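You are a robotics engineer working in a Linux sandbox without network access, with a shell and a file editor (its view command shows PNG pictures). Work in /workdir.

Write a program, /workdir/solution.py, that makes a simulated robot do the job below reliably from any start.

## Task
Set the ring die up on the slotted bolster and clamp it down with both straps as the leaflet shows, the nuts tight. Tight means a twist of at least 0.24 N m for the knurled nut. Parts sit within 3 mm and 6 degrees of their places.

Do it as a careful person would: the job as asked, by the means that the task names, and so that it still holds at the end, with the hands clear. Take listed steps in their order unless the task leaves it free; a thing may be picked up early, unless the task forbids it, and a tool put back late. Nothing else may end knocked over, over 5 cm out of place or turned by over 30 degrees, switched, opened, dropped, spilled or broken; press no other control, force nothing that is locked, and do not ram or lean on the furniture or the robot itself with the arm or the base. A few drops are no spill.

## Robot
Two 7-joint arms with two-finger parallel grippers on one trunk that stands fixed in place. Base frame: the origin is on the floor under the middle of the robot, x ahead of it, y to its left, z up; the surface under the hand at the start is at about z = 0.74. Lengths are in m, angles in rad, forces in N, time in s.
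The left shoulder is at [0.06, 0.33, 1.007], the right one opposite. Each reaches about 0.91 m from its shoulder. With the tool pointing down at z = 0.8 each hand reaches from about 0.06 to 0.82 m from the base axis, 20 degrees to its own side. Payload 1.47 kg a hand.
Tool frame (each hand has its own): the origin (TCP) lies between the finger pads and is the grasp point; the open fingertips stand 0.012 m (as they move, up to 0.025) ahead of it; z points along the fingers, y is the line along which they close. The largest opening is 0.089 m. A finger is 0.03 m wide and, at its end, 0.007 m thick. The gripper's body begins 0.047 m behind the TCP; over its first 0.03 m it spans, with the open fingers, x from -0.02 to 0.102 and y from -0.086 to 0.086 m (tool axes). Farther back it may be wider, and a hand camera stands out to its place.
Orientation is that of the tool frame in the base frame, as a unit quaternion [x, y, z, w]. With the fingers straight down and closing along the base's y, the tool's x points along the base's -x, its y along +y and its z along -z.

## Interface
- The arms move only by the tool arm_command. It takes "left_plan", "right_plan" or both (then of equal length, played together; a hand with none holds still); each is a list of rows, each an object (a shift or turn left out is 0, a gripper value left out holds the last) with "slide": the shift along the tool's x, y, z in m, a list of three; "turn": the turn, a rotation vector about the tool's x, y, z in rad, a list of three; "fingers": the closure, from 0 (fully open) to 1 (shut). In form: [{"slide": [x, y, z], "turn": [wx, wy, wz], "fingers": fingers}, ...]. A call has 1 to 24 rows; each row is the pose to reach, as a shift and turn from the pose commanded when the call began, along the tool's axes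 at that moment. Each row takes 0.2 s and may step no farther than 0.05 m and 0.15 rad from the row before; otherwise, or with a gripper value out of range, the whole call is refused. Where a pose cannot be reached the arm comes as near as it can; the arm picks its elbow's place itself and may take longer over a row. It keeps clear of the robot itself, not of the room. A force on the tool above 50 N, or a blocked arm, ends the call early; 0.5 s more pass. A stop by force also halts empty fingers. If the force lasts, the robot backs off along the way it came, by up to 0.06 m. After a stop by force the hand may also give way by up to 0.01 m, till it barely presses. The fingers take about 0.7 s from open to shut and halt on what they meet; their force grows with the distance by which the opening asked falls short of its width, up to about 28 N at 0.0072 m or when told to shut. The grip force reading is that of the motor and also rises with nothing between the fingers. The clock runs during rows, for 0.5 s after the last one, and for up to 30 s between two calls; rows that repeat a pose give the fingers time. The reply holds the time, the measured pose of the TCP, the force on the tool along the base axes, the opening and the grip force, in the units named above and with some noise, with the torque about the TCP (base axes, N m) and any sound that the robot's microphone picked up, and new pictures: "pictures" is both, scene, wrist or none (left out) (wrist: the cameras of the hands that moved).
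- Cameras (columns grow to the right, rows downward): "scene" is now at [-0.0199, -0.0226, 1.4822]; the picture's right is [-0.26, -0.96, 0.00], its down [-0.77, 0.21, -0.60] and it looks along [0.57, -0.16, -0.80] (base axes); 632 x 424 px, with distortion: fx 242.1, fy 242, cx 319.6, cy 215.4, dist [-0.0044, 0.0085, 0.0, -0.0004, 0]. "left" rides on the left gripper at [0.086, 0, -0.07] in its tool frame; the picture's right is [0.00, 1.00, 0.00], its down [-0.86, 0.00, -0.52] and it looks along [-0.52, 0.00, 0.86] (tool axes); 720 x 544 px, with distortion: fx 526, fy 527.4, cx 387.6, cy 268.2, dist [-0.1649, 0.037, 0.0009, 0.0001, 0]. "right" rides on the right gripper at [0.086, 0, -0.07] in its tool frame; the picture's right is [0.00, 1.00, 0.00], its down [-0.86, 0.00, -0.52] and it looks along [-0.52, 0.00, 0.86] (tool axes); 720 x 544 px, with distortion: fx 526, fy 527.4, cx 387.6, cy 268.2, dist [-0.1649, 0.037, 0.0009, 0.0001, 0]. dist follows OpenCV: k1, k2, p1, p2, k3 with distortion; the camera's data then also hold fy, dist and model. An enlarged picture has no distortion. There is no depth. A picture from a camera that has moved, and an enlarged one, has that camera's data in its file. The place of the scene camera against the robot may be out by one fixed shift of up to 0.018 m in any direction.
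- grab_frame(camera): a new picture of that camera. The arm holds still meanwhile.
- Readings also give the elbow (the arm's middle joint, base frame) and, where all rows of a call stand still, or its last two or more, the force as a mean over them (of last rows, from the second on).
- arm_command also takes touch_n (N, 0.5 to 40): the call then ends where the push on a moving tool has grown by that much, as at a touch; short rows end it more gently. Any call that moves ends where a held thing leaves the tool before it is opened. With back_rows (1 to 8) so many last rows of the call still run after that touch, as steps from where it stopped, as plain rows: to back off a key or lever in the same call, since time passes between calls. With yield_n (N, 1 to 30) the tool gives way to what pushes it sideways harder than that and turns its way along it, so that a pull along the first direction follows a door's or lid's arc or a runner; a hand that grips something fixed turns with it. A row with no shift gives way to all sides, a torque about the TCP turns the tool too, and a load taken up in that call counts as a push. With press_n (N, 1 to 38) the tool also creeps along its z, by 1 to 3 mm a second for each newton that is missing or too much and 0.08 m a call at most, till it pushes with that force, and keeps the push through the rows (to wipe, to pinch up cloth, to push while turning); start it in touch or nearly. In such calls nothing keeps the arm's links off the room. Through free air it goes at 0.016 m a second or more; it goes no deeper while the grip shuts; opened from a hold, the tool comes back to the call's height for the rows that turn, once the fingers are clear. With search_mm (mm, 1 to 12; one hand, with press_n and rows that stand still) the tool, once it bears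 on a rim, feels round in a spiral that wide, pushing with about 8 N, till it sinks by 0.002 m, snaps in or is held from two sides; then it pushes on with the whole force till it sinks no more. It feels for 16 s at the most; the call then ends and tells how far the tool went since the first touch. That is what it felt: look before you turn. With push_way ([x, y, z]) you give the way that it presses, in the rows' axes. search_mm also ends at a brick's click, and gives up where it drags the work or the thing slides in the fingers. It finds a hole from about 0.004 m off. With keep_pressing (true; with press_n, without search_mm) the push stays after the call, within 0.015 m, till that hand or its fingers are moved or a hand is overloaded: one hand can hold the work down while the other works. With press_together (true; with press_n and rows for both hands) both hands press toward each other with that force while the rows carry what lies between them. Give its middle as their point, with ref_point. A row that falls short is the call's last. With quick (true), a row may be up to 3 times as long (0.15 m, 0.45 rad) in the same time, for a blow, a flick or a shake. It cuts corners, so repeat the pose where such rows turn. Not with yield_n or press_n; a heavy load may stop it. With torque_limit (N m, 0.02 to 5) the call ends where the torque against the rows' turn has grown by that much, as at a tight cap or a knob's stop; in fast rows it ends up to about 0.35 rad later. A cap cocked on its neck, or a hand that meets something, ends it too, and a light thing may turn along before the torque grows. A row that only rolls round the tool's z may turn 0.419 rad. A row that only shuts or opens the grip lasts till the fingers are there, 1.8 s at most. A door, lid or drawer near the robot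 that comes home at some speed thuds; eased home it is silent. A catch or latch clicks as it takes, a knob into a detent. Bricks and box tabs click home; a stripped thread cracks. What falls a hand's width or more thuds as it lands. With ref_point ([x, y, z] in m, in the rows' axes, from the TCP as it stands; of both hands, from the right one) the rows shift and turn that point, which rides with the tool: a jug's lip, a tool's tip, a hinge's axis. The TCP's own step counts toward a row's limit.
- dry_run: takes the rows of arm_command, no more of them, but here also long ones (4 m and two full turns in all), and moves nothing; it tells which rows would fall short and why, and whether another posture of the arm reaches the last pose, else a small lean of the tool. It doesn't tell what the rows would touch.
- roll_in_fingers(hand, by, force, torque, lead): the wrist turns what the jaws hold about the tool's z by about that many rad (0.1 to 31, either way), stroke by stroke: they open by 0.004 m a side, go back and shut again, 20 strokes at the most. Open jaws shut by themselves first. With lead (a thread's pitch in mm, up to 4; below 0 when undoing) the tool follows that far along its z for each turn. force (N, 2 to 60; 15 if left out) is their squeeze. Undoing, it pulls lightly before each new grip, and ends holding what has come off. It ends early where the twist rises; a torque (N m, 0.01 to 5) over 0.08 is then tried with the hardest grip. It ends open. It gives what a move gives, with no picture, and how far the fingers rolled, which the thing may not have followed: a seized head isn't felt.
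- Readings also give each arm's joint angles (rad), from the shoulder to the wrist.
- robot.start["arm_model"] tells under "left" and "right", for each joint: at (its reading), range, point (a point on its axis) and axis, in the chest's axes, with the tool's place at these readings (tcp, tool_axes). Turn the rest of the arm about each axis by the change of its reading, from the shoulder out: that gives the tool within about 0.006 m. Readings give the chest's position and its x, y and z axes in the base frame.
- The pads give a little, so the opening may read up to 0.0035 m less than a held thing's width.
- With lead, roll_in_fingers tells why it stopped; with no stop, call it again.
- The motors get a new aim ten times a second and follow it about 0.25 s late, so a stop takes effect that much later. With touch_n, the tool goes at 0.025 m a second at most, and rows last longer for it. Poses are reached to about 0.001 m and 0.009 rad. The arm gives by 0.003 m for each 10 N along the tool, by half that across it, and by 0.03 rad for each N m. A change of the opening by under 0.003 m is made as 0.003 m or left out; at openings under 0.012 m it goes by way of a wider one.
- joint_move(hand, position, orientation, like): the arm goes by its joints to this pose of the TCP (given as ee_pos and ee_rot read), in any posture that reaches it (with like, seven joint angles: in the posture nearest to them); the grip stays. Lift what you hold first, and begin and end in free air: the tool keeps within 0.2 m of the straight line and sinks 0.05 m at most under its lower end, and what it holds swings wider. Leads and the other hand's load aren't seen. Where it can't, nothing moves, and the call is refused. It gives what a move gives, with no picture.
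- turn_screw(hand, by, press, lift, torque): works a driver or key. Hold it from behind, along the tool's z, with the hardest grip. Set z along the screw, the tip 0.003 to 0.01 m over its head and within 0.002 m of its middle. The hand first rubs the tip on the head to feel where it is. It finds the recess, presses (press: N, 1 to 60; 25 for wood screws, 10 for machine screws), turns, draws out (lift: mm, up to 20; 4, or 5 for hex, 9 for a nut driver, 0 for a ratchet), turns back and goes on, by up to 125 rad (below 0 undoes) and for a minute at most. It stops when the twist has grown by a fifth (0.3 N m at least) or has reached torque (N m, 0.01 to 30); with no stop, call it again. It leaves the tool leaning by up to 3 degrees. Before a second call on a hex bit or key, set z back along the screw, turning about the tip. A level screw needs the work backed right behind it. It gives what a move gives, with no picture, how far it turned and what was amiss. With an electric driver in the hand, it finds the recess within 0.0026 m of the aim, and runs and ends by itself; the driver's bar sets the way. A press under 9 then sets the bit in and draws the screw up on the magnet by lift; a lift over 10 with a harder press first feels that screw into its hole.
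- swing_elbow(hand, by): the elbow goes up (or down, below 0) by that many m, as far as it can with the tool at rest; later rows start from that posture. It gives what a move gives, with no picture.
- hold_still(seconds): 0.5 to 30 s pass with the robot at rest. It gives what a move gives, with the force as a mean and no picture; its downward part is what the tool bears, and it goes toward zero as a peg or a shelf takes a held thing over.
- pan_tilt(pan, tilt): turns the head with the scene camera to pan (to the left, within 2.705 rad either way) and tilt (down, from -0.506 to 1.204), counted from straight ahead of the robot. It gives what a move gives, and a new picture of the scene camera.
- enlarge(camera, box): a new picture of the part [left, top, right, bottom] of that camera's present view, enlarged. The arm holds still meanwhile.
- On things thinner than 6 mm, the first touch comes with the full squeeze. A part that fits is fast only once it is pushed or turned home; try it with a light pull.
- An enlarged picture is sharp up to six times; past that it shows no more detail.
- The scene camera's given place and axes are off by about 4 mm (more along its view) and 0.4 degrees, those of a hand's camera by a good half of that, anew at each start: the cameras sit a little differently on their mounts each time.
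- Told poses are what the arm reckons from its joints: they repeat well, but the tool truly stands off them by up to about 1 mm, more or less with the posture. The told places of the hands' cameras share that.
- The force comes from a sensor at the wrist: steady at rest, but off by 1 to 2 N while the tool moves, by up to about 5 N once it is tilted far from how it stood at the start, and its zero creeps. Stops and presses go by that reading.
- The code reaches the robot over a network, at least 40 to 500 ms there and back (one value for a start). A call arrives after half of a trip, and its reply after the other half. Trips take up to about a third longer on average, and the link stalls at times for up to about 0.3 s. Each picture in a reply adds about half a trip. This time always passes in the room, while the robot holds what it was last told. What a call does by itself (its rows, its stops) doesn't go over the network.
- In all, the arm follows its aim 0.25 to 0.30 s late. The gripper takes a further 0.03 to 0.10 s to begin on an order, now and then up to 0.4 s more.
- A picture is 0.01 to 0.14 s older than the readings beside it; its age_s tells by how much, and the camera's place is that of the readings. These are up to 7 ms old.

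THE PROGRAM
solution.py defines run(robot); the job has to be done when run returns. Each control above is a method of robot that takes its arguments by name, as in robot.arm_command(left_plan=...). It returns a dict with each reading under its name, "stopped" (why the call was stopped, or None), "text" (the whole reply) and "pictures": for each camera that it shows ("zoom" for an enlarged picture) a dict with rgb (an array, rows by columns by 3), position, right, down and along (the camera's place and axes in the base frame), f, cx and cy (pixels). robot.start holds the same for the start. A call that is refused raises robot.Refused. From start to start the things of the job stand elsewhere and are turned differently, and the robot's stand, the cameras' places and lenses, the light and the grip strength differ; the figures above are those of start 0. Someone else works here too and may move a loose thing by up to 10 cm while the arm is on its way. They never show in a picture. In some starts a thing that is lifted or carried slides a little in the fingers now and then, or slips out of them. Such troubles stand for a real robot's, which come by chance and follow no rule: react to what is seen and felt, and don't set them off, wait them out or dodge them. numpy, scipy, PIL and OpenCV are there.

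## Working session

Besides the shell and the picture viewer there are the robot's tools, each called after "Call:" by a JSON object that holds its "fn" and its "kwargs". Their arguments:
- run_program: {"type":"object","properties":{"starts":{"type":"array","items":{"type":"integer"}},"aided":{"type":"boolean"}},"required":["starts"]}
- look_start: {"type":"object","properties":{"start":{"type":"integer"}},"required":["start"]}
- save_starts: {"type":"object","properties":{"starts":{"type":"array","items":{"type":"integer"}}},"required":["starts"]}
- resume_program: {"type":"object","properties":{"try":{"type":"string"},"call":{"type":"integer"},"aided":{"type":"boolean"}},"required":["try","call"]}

Start 0 reads:
time: 0.0
left_ee_pos: [0.5063, 0.0081, 1.029]
left_ee_rot: [0.0, 1.0, 0.0, 0.0]
left_force: [0.0, 0.0, 0.0]
left_moment: [0.0, 0.0, 0.0]
left_finger_gap: 0.089
left_finger_force: 0.1
left_joint angles: [0.316, 0.264, 0.363, 1.548, -0.096, 1.347, -2.452]
left_elbow: [0.1722, 0.2739, 1.2771]
right_ee_pos: [0.4335, -0.4719, 1.0706]
right_ee_rot: [0.0, 1.0, -0.001, 0.0]
right_force: [0.0, 0.0, 0.0]
right_moment: [0.0, 0.0, 0.0]
right_finger_gap: 0.089
right_finger_force: 0.0
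right_joint angles: [-1.121, -0.347, 0.632, 2.019, 0.204, 1.41, 2.59]
right_elbow: [0.062, -0.2619, 1.2968]
chest position: [0.0001, -0.0001, 1.007]
chest axes: [[1.0, 0.0, 0.0], [0.0, 1.0, 0.0], [0.0, 0.0, 1.0]]
head pan, tilt: [-0.267, 0.932]
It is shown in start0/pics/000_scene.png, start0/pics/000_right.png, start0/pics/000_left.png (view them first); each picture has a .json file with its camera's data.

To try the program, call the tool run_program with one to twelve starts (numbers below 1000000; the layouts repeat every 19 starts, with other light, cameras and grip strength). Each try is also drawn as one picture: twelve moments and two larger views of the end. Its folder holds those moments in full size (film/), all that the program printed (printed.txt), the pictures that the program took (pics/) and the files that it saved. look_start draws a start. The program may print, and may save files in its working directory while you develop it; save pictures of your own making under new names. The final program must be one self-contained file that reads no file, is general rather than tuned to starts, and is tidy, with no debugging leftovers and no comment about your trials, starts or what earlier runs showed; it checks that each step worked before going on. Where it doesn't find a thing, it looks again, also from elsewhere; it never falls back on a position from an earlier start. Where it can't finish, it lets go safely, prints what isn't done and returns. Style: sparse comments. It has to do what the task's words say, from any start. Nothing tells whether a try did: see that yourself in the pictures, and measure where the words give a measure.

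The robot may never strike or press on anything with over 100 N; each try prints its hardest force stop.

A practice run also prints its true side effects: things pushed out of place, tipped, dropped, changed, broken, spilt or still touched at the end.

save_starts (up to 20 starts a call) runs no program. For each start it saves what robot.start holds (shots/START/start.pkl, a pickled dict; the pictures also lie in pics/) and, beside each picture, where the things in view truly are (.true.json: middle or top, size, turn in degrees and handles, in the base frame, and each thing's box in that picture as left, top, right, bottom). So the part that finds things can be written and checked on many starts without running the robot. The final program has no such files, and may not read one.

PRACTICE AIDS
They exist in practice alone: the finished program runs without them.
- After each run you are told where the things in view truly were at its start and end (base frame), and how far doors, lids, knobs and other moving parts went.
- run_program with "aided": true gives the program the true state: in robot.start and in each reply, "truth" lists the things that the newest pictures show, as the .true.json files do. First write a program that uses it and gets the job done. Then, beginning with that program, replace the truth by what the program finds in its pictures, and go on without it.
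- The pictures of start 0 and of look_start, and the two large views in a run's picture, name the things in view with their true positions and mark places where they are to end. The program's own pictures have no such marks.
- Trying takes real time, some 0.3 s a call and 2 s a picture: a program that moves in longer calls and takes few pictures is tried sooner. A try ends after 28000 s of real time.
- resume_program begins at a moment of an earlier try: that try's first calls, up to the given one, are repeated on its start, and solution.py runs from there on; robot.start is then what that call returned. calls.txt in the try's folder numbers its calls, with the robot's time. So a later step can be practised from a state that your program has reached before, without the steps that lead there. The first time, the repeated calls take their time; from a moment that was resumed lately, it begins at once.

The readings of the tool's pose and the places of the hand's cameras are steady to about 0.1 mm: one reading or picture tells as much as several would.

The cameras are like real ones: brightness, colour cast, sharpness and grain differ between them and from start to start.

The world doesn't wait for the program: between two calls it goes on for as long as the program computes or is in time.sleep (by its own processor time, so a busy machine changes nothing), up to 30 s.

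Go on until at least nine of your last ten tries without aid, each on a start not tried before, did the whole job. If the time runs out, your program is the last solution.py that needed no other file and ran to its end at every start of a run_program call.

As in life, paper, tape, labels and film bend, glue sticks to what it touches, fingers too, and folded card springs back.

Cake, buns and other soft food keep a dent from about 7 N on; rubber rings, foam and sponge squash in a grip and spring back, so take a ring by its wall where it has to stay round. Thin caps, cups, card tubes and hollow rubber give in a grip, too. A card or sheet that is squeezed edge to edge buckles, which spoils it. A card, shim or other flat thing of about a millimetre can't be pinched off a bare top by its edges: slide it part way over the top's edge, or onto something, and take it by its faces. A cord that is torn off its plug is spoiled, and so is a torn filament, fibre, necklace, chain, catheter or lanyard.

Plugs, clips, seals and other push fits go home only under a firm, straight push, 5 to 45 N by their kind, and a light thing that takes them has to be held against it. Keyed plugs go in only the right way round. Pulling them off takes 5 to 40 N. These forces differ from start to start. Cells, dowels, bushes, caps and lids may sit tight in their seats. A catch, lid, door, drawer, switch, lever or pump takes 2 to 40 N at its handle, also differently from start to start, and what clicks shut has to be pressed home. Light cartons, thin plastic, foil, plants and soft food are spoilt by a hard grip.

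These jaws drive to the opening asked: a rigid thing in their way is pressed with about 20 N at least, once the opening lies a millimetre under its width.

```bash
cd /workdir; ls -laR . | head -50; for f in start0/pics/*.json; do echo $f; cat $f; echo; done; nproc; free -g; python3 -c "import cv2, scipy, numpy; print(cv2.__version__, scipy.__version__, numpy.__version__)"
```

```text
.:
total 16
drwxr-xr-x  4 agent agent 4096 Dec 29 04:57 .
drwxr-xr-x 22 root  root  4096 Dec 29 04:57 ..
drwxr-xr-x  2 agent agent 4096 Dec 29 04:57 pics
drwxr-xr-x  3 agent agent 4096 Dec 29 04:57 start0

./pics:
total 8
drwxr-xr-x 2 agent agent 4096 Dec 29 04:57 .
drwxr-xr-x 4 agent agent 4096 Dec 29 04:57 ..

./start0:
total 12
drwxr-xr-x 3 agent agent 4096 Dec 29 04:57 .
drwxr-xr-x 4 agent agent 4096 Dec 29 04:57 ..
drwxr-xr-x 2 agent agent 4096 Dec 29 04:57 pics

./start0/pics:
total 1340
drwxr-xr-x 2 agent agent   4096 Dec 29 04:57 .
drwxr-xr-x 3 agent agent   4096 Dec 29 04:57 ..
-rw-r--r-- 1 agent agent    274 Jan  1  1970 000_left.json
-rw-r--r-- 1 agent agent 501890 Jan  1  1970 000_left.png
-rw-r--r-- 1 agent agent    275 Jan  1  1970 000_right.json
-rw-r--r-- 1 agent agent 481870 Jan  1  1970 000_right.png
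-rw-r--r-- 1 agent agent    277 Jan  1  1970 000_scene.json
-rw-r--r-- 1 agent agent 361441 Jan  1  1970 000_scene.png
start0/pics/000_left.json
{"position": [0.4215, 0.0084, 1.0996], "right": [-0.0004, 1.0, -0.0007], "down": [0.8562, 0.0007, 0.5166], "along": [0.5166, -0.0003, -0.8562], "f": 526.0, "cx": 387.6, "cy": 268.2, "fy": 527.4, "dist": [-0.1649, 0.037, 0.0009, 0.0001, 0], "model": "radial", "age_s": 0.047}
start0/pics/000_right.json
{"position": [0.3477, -0.4725, 1.1413], "right": [-0.0009, 1.0, -0.0022], "down": [0.8561, 0.0019, 0.5169], "along": [0.5169, -0.0014, -0.8561], "f": 526.0, "cx": 387.6, "cy": 268.2, "fy": 527.4, "dist": [-0.1649, 0.037, 0.0009, 0.0001, 0], "model": "radial", "age_s": 0.044}
start0/pics/000_scene.json
{"position": [-0.0199, -0.0226, 1.4822], "right": [-0.2645, -0.9644, 0.0], "down": [-0.7746, 0.2125, -0.5956], "along": [0.5744, -0.1576, -0.8033], "f": 242.1, "cx": 319.6, "cy": 215.4, "fy": 242.0, "dist": [-0.0044, 0.0085, 0.0, -0.0004, 0], "model": "radial", "age_s": 0.042}
2
               total        used        free      shared  buff/cache   available
Mem:               3           0           3           0           0           3
Swap:              0           0           0
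4.12.0 1.16.1 2.3.5
```

View /workdir/start0/pics/000_scene.png

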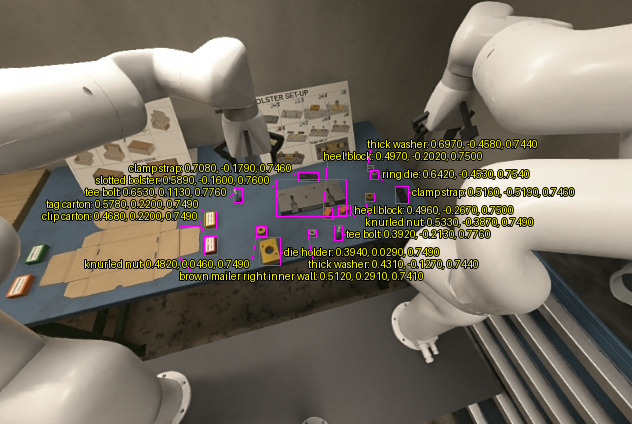

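View /workdir/start0/pics/000_left.png

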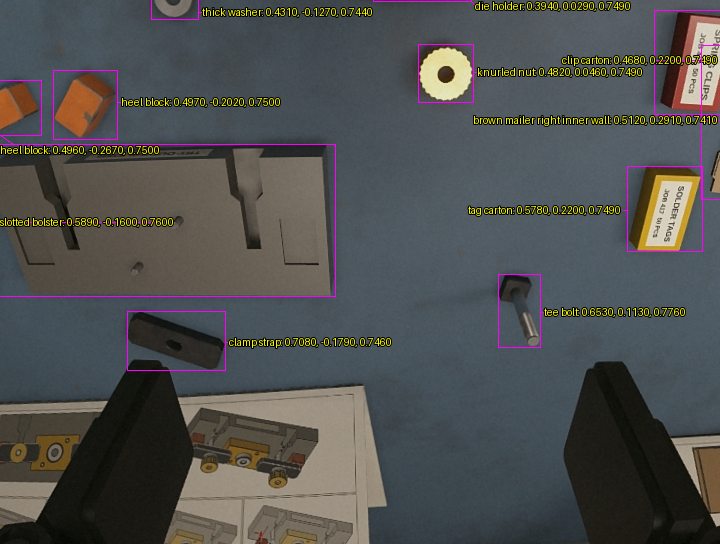

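View /workdir/start0/pics/000_right.png

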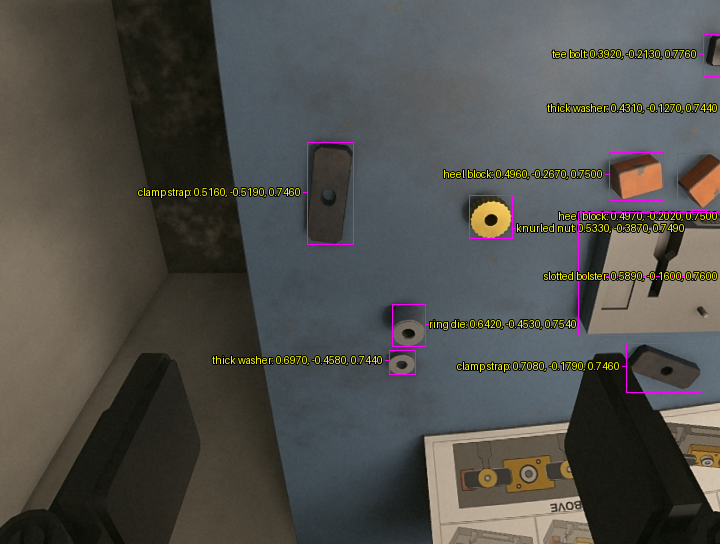

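Call:
{"fn": "save_starts", "kwargs": {"starts": [0,1,2,3,4,5,6,7,8,9,10,11,12,13,14,15,16,17,18]}}

```text
shots/0: start.pkl, pics/000_scene.true.json, pics/000_right.true.json, pics/000_left.true.json
shots/1: start.pkl, pics/000_scene.true.json, pics/000_right.true.json, pics/000_left.true.json
shots/2: start.pkl, pics/000_scene.true.json, pics/000_right.true.json, pics/000_left.true.json
shots/3: start.pkl, pics/000_scene.true.json, pics/000_right.true.json, pics/000_left.true.json
shots/4: start.pkl, pics/000_scene.true.json, pics/000_right.true.json, pics/000_left.true.json
shots/5: start.pkl, pics/000_scene.true.json, pics/000_right.true.json, pics/000_left.true.json
shots/6: start.pkl, pics/000_scene.true.json, pics/000_right.true.json, pics/000_left.true.json
shots/7: start.pkl, pics/000_scene.true.json, pics/000_right.true.json, pics/000_left.true.json
shots/8: start.pkl, pics/000_scene.true.json, pics/000_right.true.json, pics/000_left.true.json
shots/9: start.pkl, pics/000_scene.true.json, pics/000_right.true.json, pics/000_left.true.json
shots/10: start.pkl, pics/000_scene.true.json, pics/000_right.true.json, pics/000_left.true.json
shots/11: start.pkl, pics/000_scene.true.json, pics/000_right.true.json, pics/000_left.true.json
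shots/12: start.pkl, pics/000_scene.true.json, pics/000_right.true.json, pics/000_left.true.json
shots/13: start.pkl, pics/000_scene.true.json, pics/000_right.true.json, pics/000_left.true.json
shots/14: start.pkl, pics/000_scene.true.json, pics/000_right.true.json, pics/000_left.true.json
shots/15: start.pkl, pics/000_scene.true.json, pics/000_right.true.json, pics/000_left.true.json
shots/16: start.pkl, pics/000_scene.true.json, pics/000_right.true.json, pics/000_left.true.json
shots/17: start.pkl, pics/000_scene.true.json, pics/000_right.true.json, pics/000_left.true.json
shots/18: start.pkl, pics/000_scene.true.json, pics/000_right.true.json, pics/000_left.true.json
```

```bash
cd /workdir; cat > solution.py <<'EOF'
import numpy as np
def run(robot):
    s = robot.start
    print(s.keys())
    for k, v in s.items():
        if k not in ('pictures',):
            print(k, v)
    print([a for a in dir(robot)])
    r = robot.enlarge(camera='scene', box=[245, 75, 365, 170])
    print(r['text'])
    print({k: v for k, v in r['pictures']['zoom'].items() if k != 'rgb'})
    r = robot.enlarge(camera='scene', box=[260, 160, 380, 250])
    r = robot.enlarge(camera='left', box=[0, 120, 360, 320])
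EOF
```

```text
(no output)
```

Call:
{"fn": "run_program", "kwargs": {"starts": [0], "aided": true}}

```text
start 0: the program ran to its end; ended at 1 s after 3 calls; force stops 0; side effects: none; picture: runs/002_start0/film.png
truly, at the start (base frame, m): die holder middle [0.394, 0.029, 0.749], turned -177.0 degrees; ring die middle [0.642, -0.453, 0.754], turned -49.0 degrees; tee bolt middle [0.653, 0.113, 0.776], turned 169.0 degrees; heel block middle [0.496, -0.267, 0.75], turned 18.0 degrees; clamp strap middle [0.708, -0.179, 0.746], turned -113.0 degrees; thick washer middle [0.431, -0.127, 0.744], turned -36.0 degrees; tee bolt middle [0.392, -0.213, 0.776], turned -178.0 degrees; heel block middle [0.497, -0.202, 0.75], turned -131.0 degrees; clamp strap middle [0.516, -0.519, 0.746], turned 171.0 degrees; thick washer middle [0.697, -0.458, 0.744], turned -119.0 degrees; knurled nut middle [0.482, 0.046, 0.749], turned -2.0 degrees; knurled nut middle [0.533, -0.387, 0.749], turned -107.0 degrees; slotted bolster middle [0.589, -0.16, 0.76], turned -90.0 degrees; clip carton middle [0.468, 0.22, 0.749], turned 0.0 degrees; tag carton middle [0.578, 0.22, 0.749], turned 0.0 degrees; brown mailer right inner wall middle [0.512, 0.291, 0.741], turned to 0.0 degrees (shut 90.0, open 0.0)
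truly, at the end (base frame, m): die holder middle [0.394, 0.029, 0.749], turned -177.0 degrees; ring die middle [0.642, -0.453, 0.754], turned -49.0 degrees; tee bolt middle [0.653, 0.113, 0.776], turned 169.0 degrees; heel block middle [0.496, -0.267, 0.75], turned 18.0 degrees; clamp strap middle [0.708, -0.179, 0.746], turned -113.0 degrees; thick washer middle [0.431, -0.127, 0.744], turned -36.0 degrees; tee bolt middle [0.392, -0.213, 0.776], turned -178.0 degrees; heel block middle [0.497, -0.202, 0.75], turned -131.0 degrees; clamp strap middle [0.516, -0.519, 0.746], turned 171.0 degrees; thick washer middle [0.697, -0.458, 0.744], turned -119.0 degrees; knurled nut middle [0.482, 0.046, 0.749], turned -2.0 degrees; knurled nut middle [0.533, -0.387, 0.749], turned -107.0 degrees; slotted bolster middle [0.589, -0.16, 0.76], turned -90.0 degrees; clip carton middle [0.468, 0.22, 0.749], turned 0.0 degrees; tag carton middle [0.578, 0.22, 0.749], turned 0.0 degrees; brown mailer right inner wall middle [0.512, 0.291, 0.741], turned to 0.0 degrees (shut 90.0, open 0.0)
truly, parts that move: brown mailer right inner wall turns from 90 (shut) to 0 (open) degrees: 0 at the start, 0 to 0 on the way, 0 at the end
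wall', 'centre': [0.512, 0.291, 0.741], 'handles': [[0.512, 0.268, 0.741]], 'moves': 'turns', 'axis': [-1.0, 0.0, 0.0], 'pivot': [0.512, 0.322, 0.741], 'now': 0.0, 'shut_open': [90.0, 0.0]}]
arm_model {'left': {'at': [0.31556, 0.26424, 0.36355, 1.54881, -0.09599, 1.3467, -2.45254], 'range': [[-3.05433, 3.05433], [-2.02458, 2.05949], [-3.05433, 3.05433], [-0.05236, 3.15905], [-3.05433, 3.05433], [-1.65806, 3.10669], [-3.05433, 3.05433]], 'point': [[0.06, 0.33, 0.0], [0.06, 0.33, 0.0], [0.1327, 0.3063, 0.2828], [0.172, 0.2738, 0.27], [0.4477, 0.0564, 0.269], [0.4477, 0.0564, 0.269], [0.5064, 0.0081, 0.1719]], 'axis': [[0.0, 0.0, -1.0], [0.3103, 0.9506, 0.0], [-0.2482, 0.081, -0.9653], [0.6163, 0.782, -0.0928], [-0.7527, 0.6196, 0.2227], [0.6357, 0.772, 0.0005], [0.0, -0.0007, 1.0]], 'slides': [False, False, False, False, False, False, False], 'tcp': [0.5064, 0.0082, 0.0221], 'tool_axes': [[-1.0, -0.0003, 0.0], [-0.0003, 1.0, 0.0006], [0.0, 0.0007, -1.0]]}, 'right': {'at': [-1.1198, -0.34784, 0.63198, 2.01882, 0.20473, 1.41005, 2.59094], 'range': [[-3.05433, 3.05433], [-2.02458, 2.05949], [-3.05433, 3.05433], [-0.05236, 3.15905], [-3.05433, 3.05433], [-1.65806, 3.10669], [-3.05433, 3.05433]], 'point': [[0.06, -0.33, 0.0], [0.06, -0.33, 0.0], [0.0165, -0.2401, 0.2755], [0.0617, -0.2624, 0.2899], [0.3685, -0.4321, 0.3102], [0.3685, -0.4321, 0.3102], [0.4334, -0.4719, 0.2133]], 'axis': [[0.0, 0.0, 1.0], [0.9, 0.4359, 0.0], [-0.1486, 0.3068, 0.9401], [0.4841, 0.8515, -0.2014], [0.8416, -0.5161, -0.1593], [0.5227, 0.8525, -0.0007], [0.0002, -0.001, -1.0]], 'slides': [False, False, False, False, False, False, False], 'tcp': [0.4334, -0.472, 0.0635], 'tool_axes': [[-1.0, -0.0007, -0.0002], [-0.0007, 1.0, -0.001], [0.0002, -0.001, -1.0]]}}
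['Refused', '__class__', '__delattr__', '__dict__', '__dir__', '__doc__', '__eq__', '__firstlineno__', '__format__', '__ge__', '__getattr__', '__getattribute__', '__getstate__', '__gt__', '__hash__', '__init__', '__init_subclass__', '__le__', '__lt__', '__module__', '__ne__', '__new__', '__reduce__', '__reduce_ex__', '__repr__', '__setattr__', '__sizeof__', '__static_attributes__', '__str__', '__subclasshook__', '__weakref__', '_answer', '_n', 'start']
4.43 times; it has an f, cx and cy of its own
{'position': array([-0.0199, -0.0226,  1.4822]), 'right': array([-0.2645, -0.9644,  0.    ]), 'down': array([-0.7746,  0.2125, -0.5956]), 'along': array([ 0.5744, -0.1576, -0.8033]), 'f': 1072.1, 'cx': 380.4, 'cy': 622.3, 'age_s': 0.029}
```

```bash
cd /workdir; find runs -type f | head -50; cat runs/002_start0/printed.txt | head -c 9000; cat runs/002_start0/calls.txt; python3 -m json.tool shots/0/pics/000_scene.true.json | tr -d ' \n' | sed 's/},{/},\n{/g'
```

```text
runs/002_start0/film/01_0s.png
runs/002_start0/film/06_1s.png
runs/002_start0/film/03_0s.png
runs/002_start0/film/08_1s.png
runs/002_start0/film/11_1s.png
runs/002_start0/film/02_0s.png
runs/002_start0/film/00_0s.png
runs/002_start0/film/04_0s.png
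runs/002_start0/film/07_1s.png
runs/002_start0/film/10_1s.png
runs/002_start0/film/05_0s.png
runs/002_start0/film/09_1s.png
runs/002_start0/calls.txt
runs/002_start0/solution.py
runs/002_start0/printed.txt
runs/002_start0/pics/000_scene.png
runs/002_start0/pics/003_zoom.json
runs/002_start0/pics/000_left.json
runs/002_start0/pics/000_left.png
runs/002_start0/pics/002_zoom.json
runs/002_start0/pics/000_scene.json
runs/002_start0/pics/000_right.png
runs/002_start0/pics/001_zoom.png
runs/002_start0/pics/001_zoom.json
runs/002_start0/pics/003_zoom.png
runs/002_start0/pics/002_zoom.png
runs/002_start0/pics/000_right.json
runs/002_start0/film.png
dict_keys(['stopped', 'text', 'time', 'left_ee_pos', 'left_ee_rot', 'left_force', 'left_moment', 'left_finger_gap', 'left_finger_force', 'left_joint angles', 'left_elbow', 'right_ee_pos', 'right_ee_rot', 'right_force', 'right_moment', 'right_finger_gap', 'right_finger_force', 'right_joint angles', 'right_elbow', 'chest position', 'chest axes', 'head pan, tilt', 'truth', 'pictures', 'arm_model'])
stopped None
text time: 0.0
left_ee_pos: [0.5063, 0.0081, 1.029]
left_ee_rot: [0.0, 1.0, 0.0, 0.0]
left_force: [0.0, 0.0, 0.0]
left_moment: [0.0, 0.0, 0.0]
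left_finger_gap: 0.089
left_finger_force: 0.1
left_joint angles: [0.316, 0.264, 0.363, 1.548, -0.096, 1.347, -2.452]
left_elbow: [0.1722, 0.2739, 1.2771]
right_ee_pos: [0.4335, -0.4719, 1.0706]
right_ee_rot: [0.0, 1.0, -0.001, 0.0]
right_force: [0.0, 0.0, 0.0]
right_moment: [0.0, 0.0, 0.0]
right_finger_gap: 0.089
right_finger_force: 0.0
right_joint angles: [-1.121, -0.347, 0.632, 2.019, 0.204, 1.41, 2.59]
right_elbow: [0.062, -0.2619, 1.2968]
chest position: [0.0001, -0.0001, 1.007]
chest axes: [[1.0, 0.0, 0.0], [0.0, 1.0, 0.0], [0.0, 0.0, 1.0]]
head pan, tilt: [-0.267, 0.932]
time 0.0
left_ee_pos [0.5063, 0.0081, 1.029]
left_ee_rot [0.0, 1.0, 0.0, 0.0]
left_force [0.0, 0.0, 0.0]
left_moment [0.0, 0.0, 0.0]
left_finger_gap 0.089
left_finger_force 0.1
left_joint angles [0.316, 0.264, 0.363, 1.548, -0.096, 1.347, -2.452]
left_elbow [0.1722, 0.2739, 1.2771]
right_ee_pos [0.4335, -0.4719, 1.0706]
right_ee_rot [0.0, 1.0, -0.001, 0.0]
right_force [0.0, 0.0, 0.0]
right_moment [0.0, 0.0, 0.0]
right_finger_gap 0.089
right_finger_force 0.0
right_joint angles [-1.121, -0.347, 0.632, 2.019, 0.204, 1.41, 2.59]
right_elbow [0.062, -0.2619, 1.2968]
chest position [0.0001, -0.0001, 1.007]
chest axes [[1.0, 0.0, 0.0], [0.0, 1.0, 0.0], [0.0, 0.0, 1.0]]
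head pan, tilt [-0.267, 0.932]
truth [{'name': 'die holder', 'centre': [0.394, 0.029, 0.749], 'size': [0.084, 0.056, 0.018], 'yaw': -177.0, 'tilt': 0, 'foot_top_z': [0.74, 0.758]}, {'name': 'ring die', 'centre': [0.642, -0.453, 0.754], 'size': [0.03, 0.03, 0.028], 'yaw': -49.0, 'tilt': 0, 'foot_top_z': [0.74, 0.768]}, {'name': 'tee bolt', 'centre': [0.653, 0.113, 0.776], 'size': [0.022, 0.022, 0.072], 'yaw': 169.0, 'tilt': 0, 'foot_top_z': [0.74, 0.812]}, {'name': 'heel block', 'centre': [0.496, -0.267, 0.75], 'size': [0.024, 0.036, 0.021], 'yaw': 18.0, 'tilt': 0, 'foot_top_z': [0.74, 0.761]}, {'name': 'clamp strap', 'centre': [0.708, -0.179, 0.746], 'size': [0.084, 0.03, 0.012], 'yaw': -113.0, 'tilt': 0, 'foot_top_z': [0.74, 0.752]}, {'name': 'thick washer', 'centre': [0.431, -0.127, 0.744], 'size': [0.026, 0.026, 0.008], 'yaw': -36.0, 'tilt': 0, 'foot_top_z': [0.74, 0.748]}, {'name': 'tee bolt', 'centre': [0.392, -0.213, 0.776], 'size': [0.022, 0.022, 0.072], 'yaw': -178.0, 'tilt': 0, 'foot_top_z': [0.74, 0.812]}, {'name': 'heel block', 'centre': [0.497, -0.202, 0.75], 'size': [0.024, 0.036, 0.021], 'yaw': -131.0, 'tilt': 0, 'foot_top_z': [0.74, 0.761]}, {'name': 'clamp strap', 'centre': [0.516, -0.519, 0.746], 'size': [0.084, 0.03, 0.012], 'yaw': 171.0, 'tilt': 0, 'foot_top_z': [0.74, 0.752]}, {'name': 'thick washer', 'centre': [0.697, -0.458, 0.744], 'size': [0.026, 0.026, 0.008], 'yaw': -119.0, 'tilt': 0, 'foot_top_z': [0.74, 0.748]}, {'name': 'knurled nut', 'centre': [0.482, 0.046, 0.749], 'size': [0.034, 0.034, 0.018], 'yaw': -2.0, 'tilt': 0, 'foot_top_z': [0.74, 0.758]}, {'name': 'knurled nut', 'centre': [0.533, -0.387, 0.749], 'size': [0.034, 0.034, 0.018], 'yaw': -107.0, 'tilt': 0, 'foot_top_z': [0.74, 0.758]}, {'name': 'slotted bolster', 'centre': [0.589, -0.16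, 0.76], 'size': [0.252, 0.11, 0.04], 'yaw': -90.0, 'tilt': 0, 'foot_top_z': [0.74, 0.78]}, {'name': 'clip carton', 'centre': [0.468, 0.22, 0.749], 'size': [0.062, 0.036, 0.018], 'yaw': 0.0, 'tilt': 0, 'foot_top_z': [0.74, 0.758]}, {'name': 'tag carton', 'centre': [0.578, 0.22, 0.749], 'size': [0.062, 0.036, 0.018], 'yaw': 0.0, 'tilt': 0, 'foot_top_z': [0.74, 0.758]}, {'name': 'brown mailer right inner wall', 'centre': [0.512, 0.291, 0.741], 'handles': [[0.512, 0.268, 0.741]], 'moves': 'turns', 'axis': [-1.0, 0.0, 0.0], 'pivot': [0.512, 0.322, 0.741], 'now': 0.0, 'shut_open': [90.0, 0.0]}]
arm_model {'left': {'at': [0.31556, 0.26424, 0.36355, 1.54881, -0.09599, 1.3467, -2.45254], 'range': [[-3.05433, 3.05433], [-2.02458, 2.05949], [-3.05433, 3.05433], [-0.05236, 3.15905], [-3.05433, 3.05433], [-1.65806, 3.10669], [-3.05433, 3.05433]], 'point': [[0.06, 0.33, 0.0], [0.06, 0.33, 0.0], [0.1327, 0.3063, 0.2828], [0.172, 0.2738, 0.27], [0.4477, 0.0564, 0.269], [0.4477, 0.0564, 0.269], [0.5064, 0.0081, 0.1719]], 'axis': [[0.0, 0.0, -1.0], [0.3103, 0.9506, 0.0], [-0.2482, 0.081, -0.9653], [0.6163, 0.782, -0.0928], [-0.7527, 0.6196, 0.2227], [0.6357, 0.772, 0.0005], [0.0, -0.0007, 1.0]], 'slides': [False, False, False, False, False, False, False], 'tcp': [0.5064, 0.0082, 0.0221], 'tool_axes': [[-1.0, -0.0003, 0.0], [-0.0003, 1.0, 0.0006], [0.0, 0.0007, -1.0]]}, 'right': {'at': [-1.1198, -0.34784, 0.63198, 2.01882, 0.20473, 1.41005, 2.59094], 'range': [[-3.05433, 3.05433], [-2.02458, 2.05949], [-3.05433, 3.05433], [-0.05236, 3.15905], [-3.05433, 3.05433], [-1.65806, 3.10669], [-3.05433, 3.05433]], 'point': [[0.06, -0.33, 0.0], [0.06, -0.33, 0.0], [0.0165, -0.2401, 0.2755], [0.0617, -0.2624, 0.2899], [0.3685, -0.4321, 0.3102], [0.3685, -0.4321, 0.3102], [0.4334, -0.4719, 0.2133]],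 'axis': [[0.0, 0.0, 1.0], [0.9, 0.4359, 0.0], [-0.1486, 0.3068, 0.9401], [0.4841, 0.8515, -0.2014], [0.8416, -0.5161, -0.1593], [0.5227, 0.8525, -0.0007], [0.0002, -0.001, -1.0]], 'slides': [False, False, False, False, False, False, False], 'tcp': [0.4334, -0.472, 0.0635], 'tool_axes': [[-1.0, -0.0007, -0.0002], [-0.0007, 1.0, -0.001], [0.0002, -0.001, -1.0]]}}
['Refused', '__class__', '__delattr__', '__dict__', '__dir__', '__doc__', '__eq__', '__firstlineno__', '__format__', '__ge__', '__getattr__', '__getattribute__', '__getstate__', '__gt__', '__hash__', '__init__', '__init_subclass__', '__le__', '__lt__', '__module__', '__ne__', '__new__', '__reduce__', '__reduce_ex__', '__repr__', '__setattr__', '__sizeof__', '__static_attributes__', '__str__', '__subclasshook__', '__weakref__', '_answer', '_n', 'start']
4.43 times; it has an f, cx and cy of its own
{'position': array([-0.0199, -0.0226,  1.4822]), 'right': array([-0.2645, -0.9644,  0.    ]), 'down': array([-0.7746,  0.2125, -0.5956]), 'along': array([ 0.5744, -0.1576, -0.8033]), 'f': 1072.1, 'cx': 380.4, 'cy': 622.3, 'age_s': 0.029}
1 0.1 s enlarge
2 0.3 s enlarge
3 0.6 s enlarge
{"time_s":0.0,"things":[{"name":"dieholder","centre":[0.394,0.029,0.749],"size":[0.084,0.056,0.018],"yaw":-177.0,"tilt":0,"foot_top_z":[0.74,0.758],"box":[259,237,280,265]},
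{"name":"ringdie","centre":[0.642,-0.453,0.754],"size":[0.03,0.03,0.028],"yaw":-49.0,"tilt":0,"foot_top_z":[0.74,0.768],"box":[370,170,378,179]},
{"name":"teebolt","centre":[0.653,0.113,0.776],"size":[0.022,0.022,0.072],"yaw":169.0,"tilt":0,"foot_top_z":[0.74,0.812],"box":[233,188,242,202]},
{"name":"heelblock","centre":[0.496,-0.267,0.75],"size":[0.024,0.036,0.021],"yaw":18.0,"tilt":0,"foot_top_z":[0.74,0.761],"box":[338,205,350,215]},
{"name":"clampstrap","centre":[0.708,-0.179,0.746],"size":[0.084,0.03,0.012],"yaw":-113.0,"tilt":0,"foot_top_z":[0.74,0.752],"box":[298,172,318,181]},
{"name":"thickwasher","centre":[0.431,-0.127,0.744],"size":[0.026,0.026,0.008],"yaw":-36.0,"tilt":0,"foot_top_z":[0.74,0.748],"box":[308,229,316,237]},
{"name":"teebolt","centre":[0.392,-0.213,0.776],"size":[0.022,0.022,0.072],"yaw":-178.0,"tilt":0,"foot_top_z":[0.74,0.812],"box":[334,225,342,240]},
{"name":"heelblock","centre":[0.497,-0.202,0.75],"size":[0.024,0.036,0.021],"yaw":-131.0,"tilt":0,"foot_top_z":[0.74,0.761],"box":[323,207,332,219]},
{"name":"clampstrap","centre":[0.516,-0.519,0.746],"size":[0.084,0.03,0.012],"yaw":171.0,"tilt":0,"foot_top_z":[0.74,0.752],"box":[395,186,408,203]},
{"name":"thickwasher","centre":[0.697,-0.458,0.744],"size":[0.026,0.026,0.008],"yaw":-119.0,"tilt":0,"foot_top_z":[0.74,0.748],"box":[367,165,373,171]},
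{"name":"knurlednut","centre":[0.482,0.046,0.749],"size":[0.034,0.034,0.018],"yaw":-2.0,"tilt":0,"foot_top_z":[0.74,0.758],"box":[256,226,266,236]},
{"name":"knurlednut","centre":[0.533,-0.387,0.749],"size":[0.034,0.034,0.018],"yaw":-107.0,"tilt":0,"foot_top_z":[0.74,0.758],"box":[365,193,374,201]},
{"name":"slottedbolster","centre":[0.589,-0.16,0.76],"size":[0.252,0.11,0.04],"yaw":-90.0,"tilt":0,"foot_top_z":[0.74,0.78],"box":[276,179,346,216]},
{"name":"clipcarton","centre":[0.468,0.22,0.749],"size":[0.062,0.036,0.018],"yaw":0.0,"tilt":0,"foot_top_z":[0.74,0.758],"box":[204,236,217,255]},
{"name":"tagcarton","centre":[0.578,0.22,0.749],"size":[0.062,0.036,0.018],"yaw":0.0,"tilt":0,"foot_top_z":[0.74,0.758],"box":[205,211,216,229]},
{"name":"brownmailerrightinnerwall","centre":[0.512,0.291,0.741],"handles":[[0.512,0.268,0.741]],"moves":"turns","axis":[-1.0,0.0,0.0],"pivot":[0.512,0.322,0.741],"now":0.0,"shut_open":[90.0,0.0],"box":[179,226,201,257]}]}
```

View /workdir/runs/002_start0/pics/001_zoom.png

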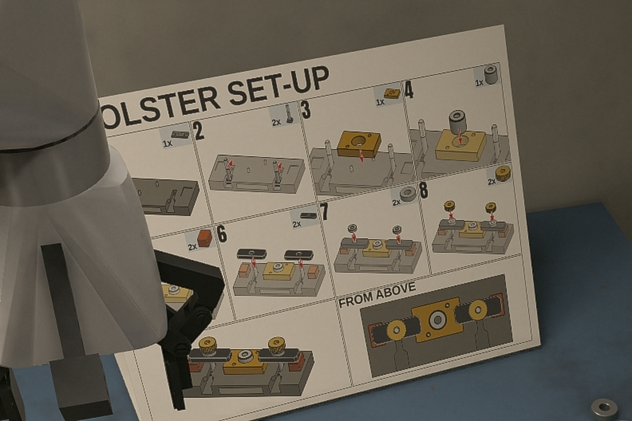

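View /workdir/runs/002_start0/pics/002_zoom.png

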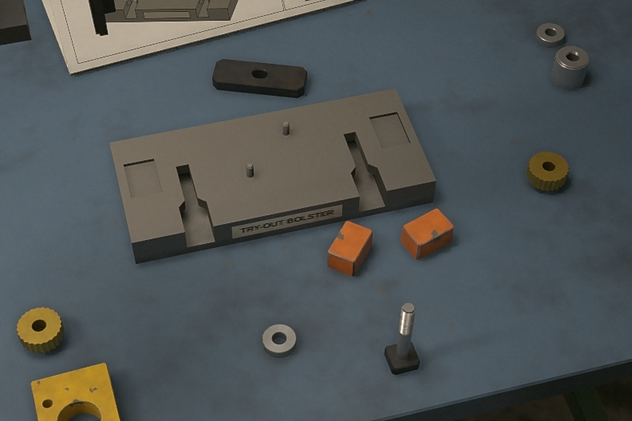

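View /workdir/runs/002_start0/pics/003_zoom.png

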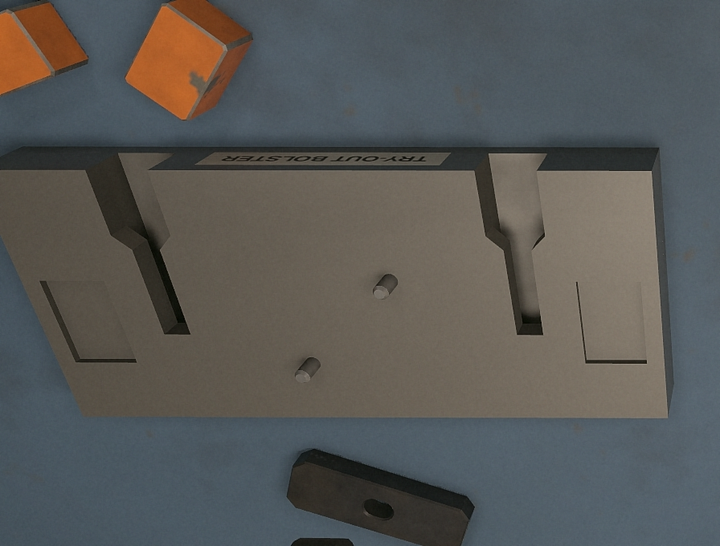

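View /workdir/runs/002_start0/film.png

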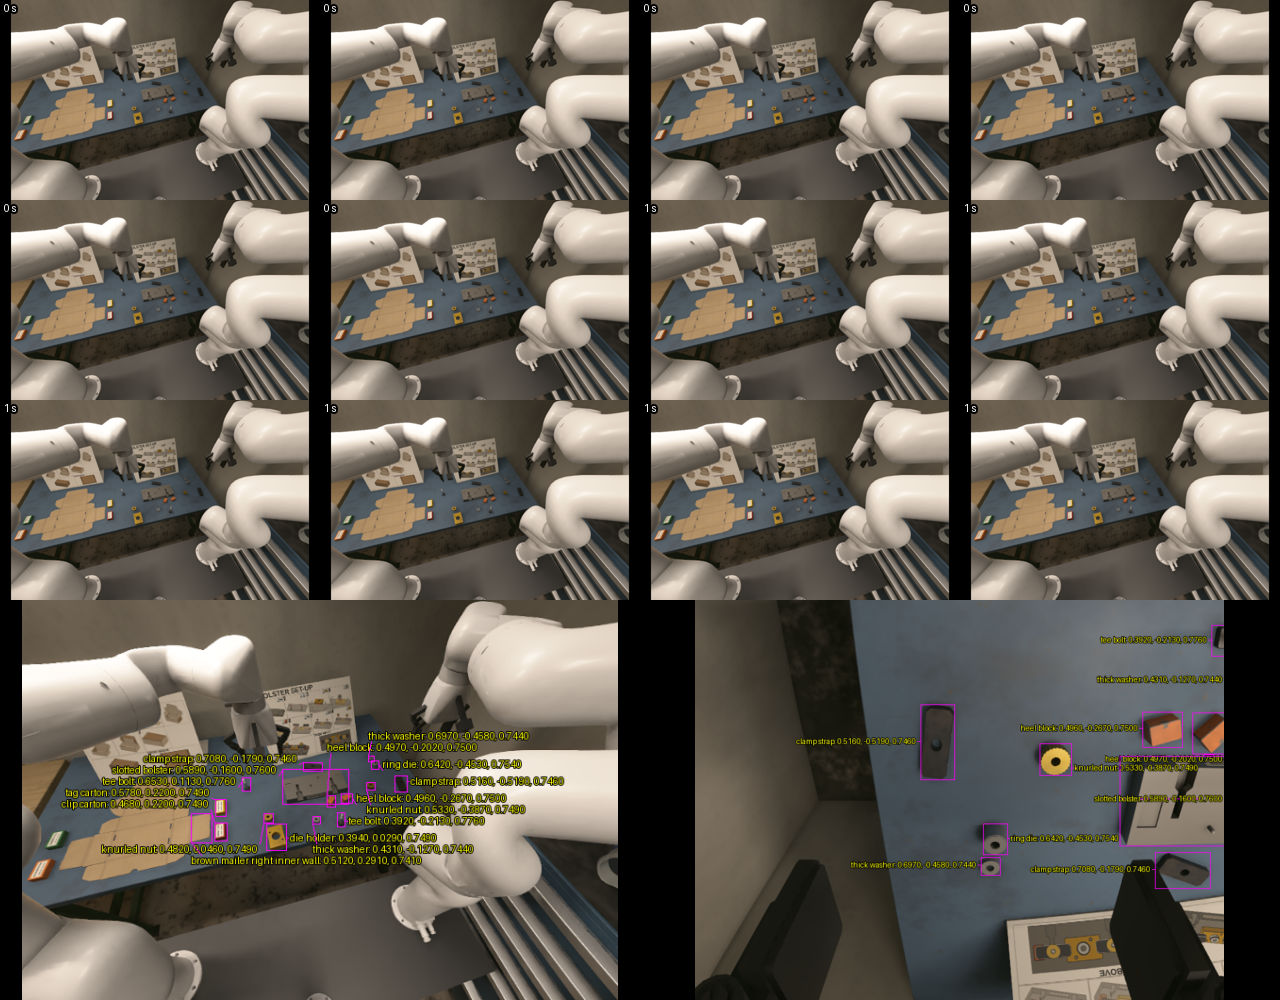

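```bash
cd /workdir; cat > /tmp/a.py <<'EOF'
import json, pickle, numpy as np, cv2
for s in range(19):
    st = pickle.load(open(f'shots/{s}/start.pkl','rb'))
    things = {}
    T=[]
    for c in ['scene','left','right']:
        for t in json.load(open(f'shots/{s}/pics/000_{c}.true.json'))['things']:
            key=(t['name'],tuple(t['centre']))
            things[key]=t
    print('START',s, 'L',st['left_ee_pos'],st['left_ee_rot'],'R',st['right_ee_pos'],st['right_ee_rot'],st['head pan, tilt'], st['chest position'], st['pictures']['scene']['position'], st['pictures']['left']['f'])
    for k in sorted(things):
        t=things[k]
        print('   ',t['name'],t['centre'],t.get('size'),t.get('yaw'),t.get('tilt'))
EOF
python3 /tmp/a.py > /tmp/layouts.txt; head -75 /tmp/layouts.txt; grep -E "START|bolster" /tmp/layouts.txt
```

```text
START 0 L [0.5063, 0.0081, 1.029] [0.0, 1.0, 0.0, 0.0] R [0.4335, -0.4719, 1.0706] [0.0, 1.0, -0.001, 0.0] [-0.267, 0.932] [0.0001, -0.0001, 1.007] [-0.0199 -0.0226  1.4822] 526.0
    brown mailer right inner wall [0.512, 0.291, 0.741] None None None
    clamp strap [0.516, -0.519, 0.746] [0.084, 0.03, 0.012] 171.0 0
    clamp strap [0.708, -0.179, 0.746] [0.084, 0.03, 0.012] -113.0 0
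    clip carton [0.468, 0.22, 0.749] [0.062, 0.036, 0.018] 0.0 0
    die holder [0.394, 0.029, 0.749] [0.084, 0.056, 0.018] -177.0 0
    heel block [0.496, -0.267, 0.75] [0.024, 0.036, 0.021] 18.0 0
    heel block [0.497, -0.202, 0.75] [0.024, 0.036, 0.021] -131.0 0
    knurled nut [0.482, 0.046, 0.749] [0.034, 0.034, 0.018] -2.0 0
    knurled nut [0.533, -0.387, 0.749] [0.034, 0.034, 0.018] -107.0 0
    ring die [0.642, -0.453, 0.754] [0.03, 0.03, 0.028] -49.0 0
    slotted bolster [0.589, -0.16, 0.76] [0.252, 0.11, 0.04] -90.0 0
    tag carton [0.578, 0.22, 0.749] [0.062, 0.036, 0.018] 0.0 0
    tee bolt [0.392, -0.213, 0.776] [0.022, 0.022, 0.072] -178.0 0
    tee bolt [0.653, 0.113, 0.776] [0.022, 0.022, 0.072] 169.0 0
    thick washer [0.431, -0.127, 0.744] [0.026, 0.026, 0.008] -36.0 0
    thick washer [0.697, -0.458, 0.744] [0.026, 0.026, 0.008] -119.0 0
START 0 L [0.5063, 0.0081, 1.029] [0.0, 1.0, 0.0, 0.0] R [0.4335, -0.4719, 1.0706] [0.0, 1.0, -0.001, 0.0] [-0.267, 0.932] [0.0001, -0.0001, 1.007] [-0.0199 -0.0226  1.4822] 526.0
    slotted bolster [0.589, -0.16, 0.76] [0.252, 0.11, 0.04] -90.0 0Traceback (most recent call last):
  File "/tmp/a.py", line 10, in <module>
    print('START',s, 'L',st['left_ee_pos'],st['left_ee_rot'],'R',st['right_ee_pos'],st['right_ee_rot'],st['head pan, tilt'], st['chest position'], st['pictures']['scene']['position'], st['pictures']['left']['f'])
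                                                                                                       ~~^^^^^^^^^^^^^^^^^^
KeyError: 'head pan, tilt'
```

```bash
cd /workdir; mkdir -p dbg; cat > /tmp/b.py <<'EOF'
import json, pickle, numpy as np, cv2
ims=[]
for s in range(19):
    st = pickle.load(open(f'shots/{s}/start.pkl','rb'))
    im=cv2.cvtColor(st['pictures']['scene']['rgb'],cv2.COLOR_RGB2BGR).copy()
    im=cv2.resize(im,(632,424))
    cv2.putText(im,str(s),(10,30),0,1,(0,255,255),2)
    ims.append(im)
ims.append(ims[0]*0)
cv2.imwrite('dbg/scenes_a.png',np.vstack([np.hstack(ims[i*3:i*3+3]) for i in range(3)]))
ims.append(ims[0]*0)
cv2.imwrite('dbg/scenes_b.png',np.vstack([np.hstack(ims[i*3:i*3+3]) for i in range(3,7)]))
EOF
python3 /tmp/b.py
```

```text
(no output)
```

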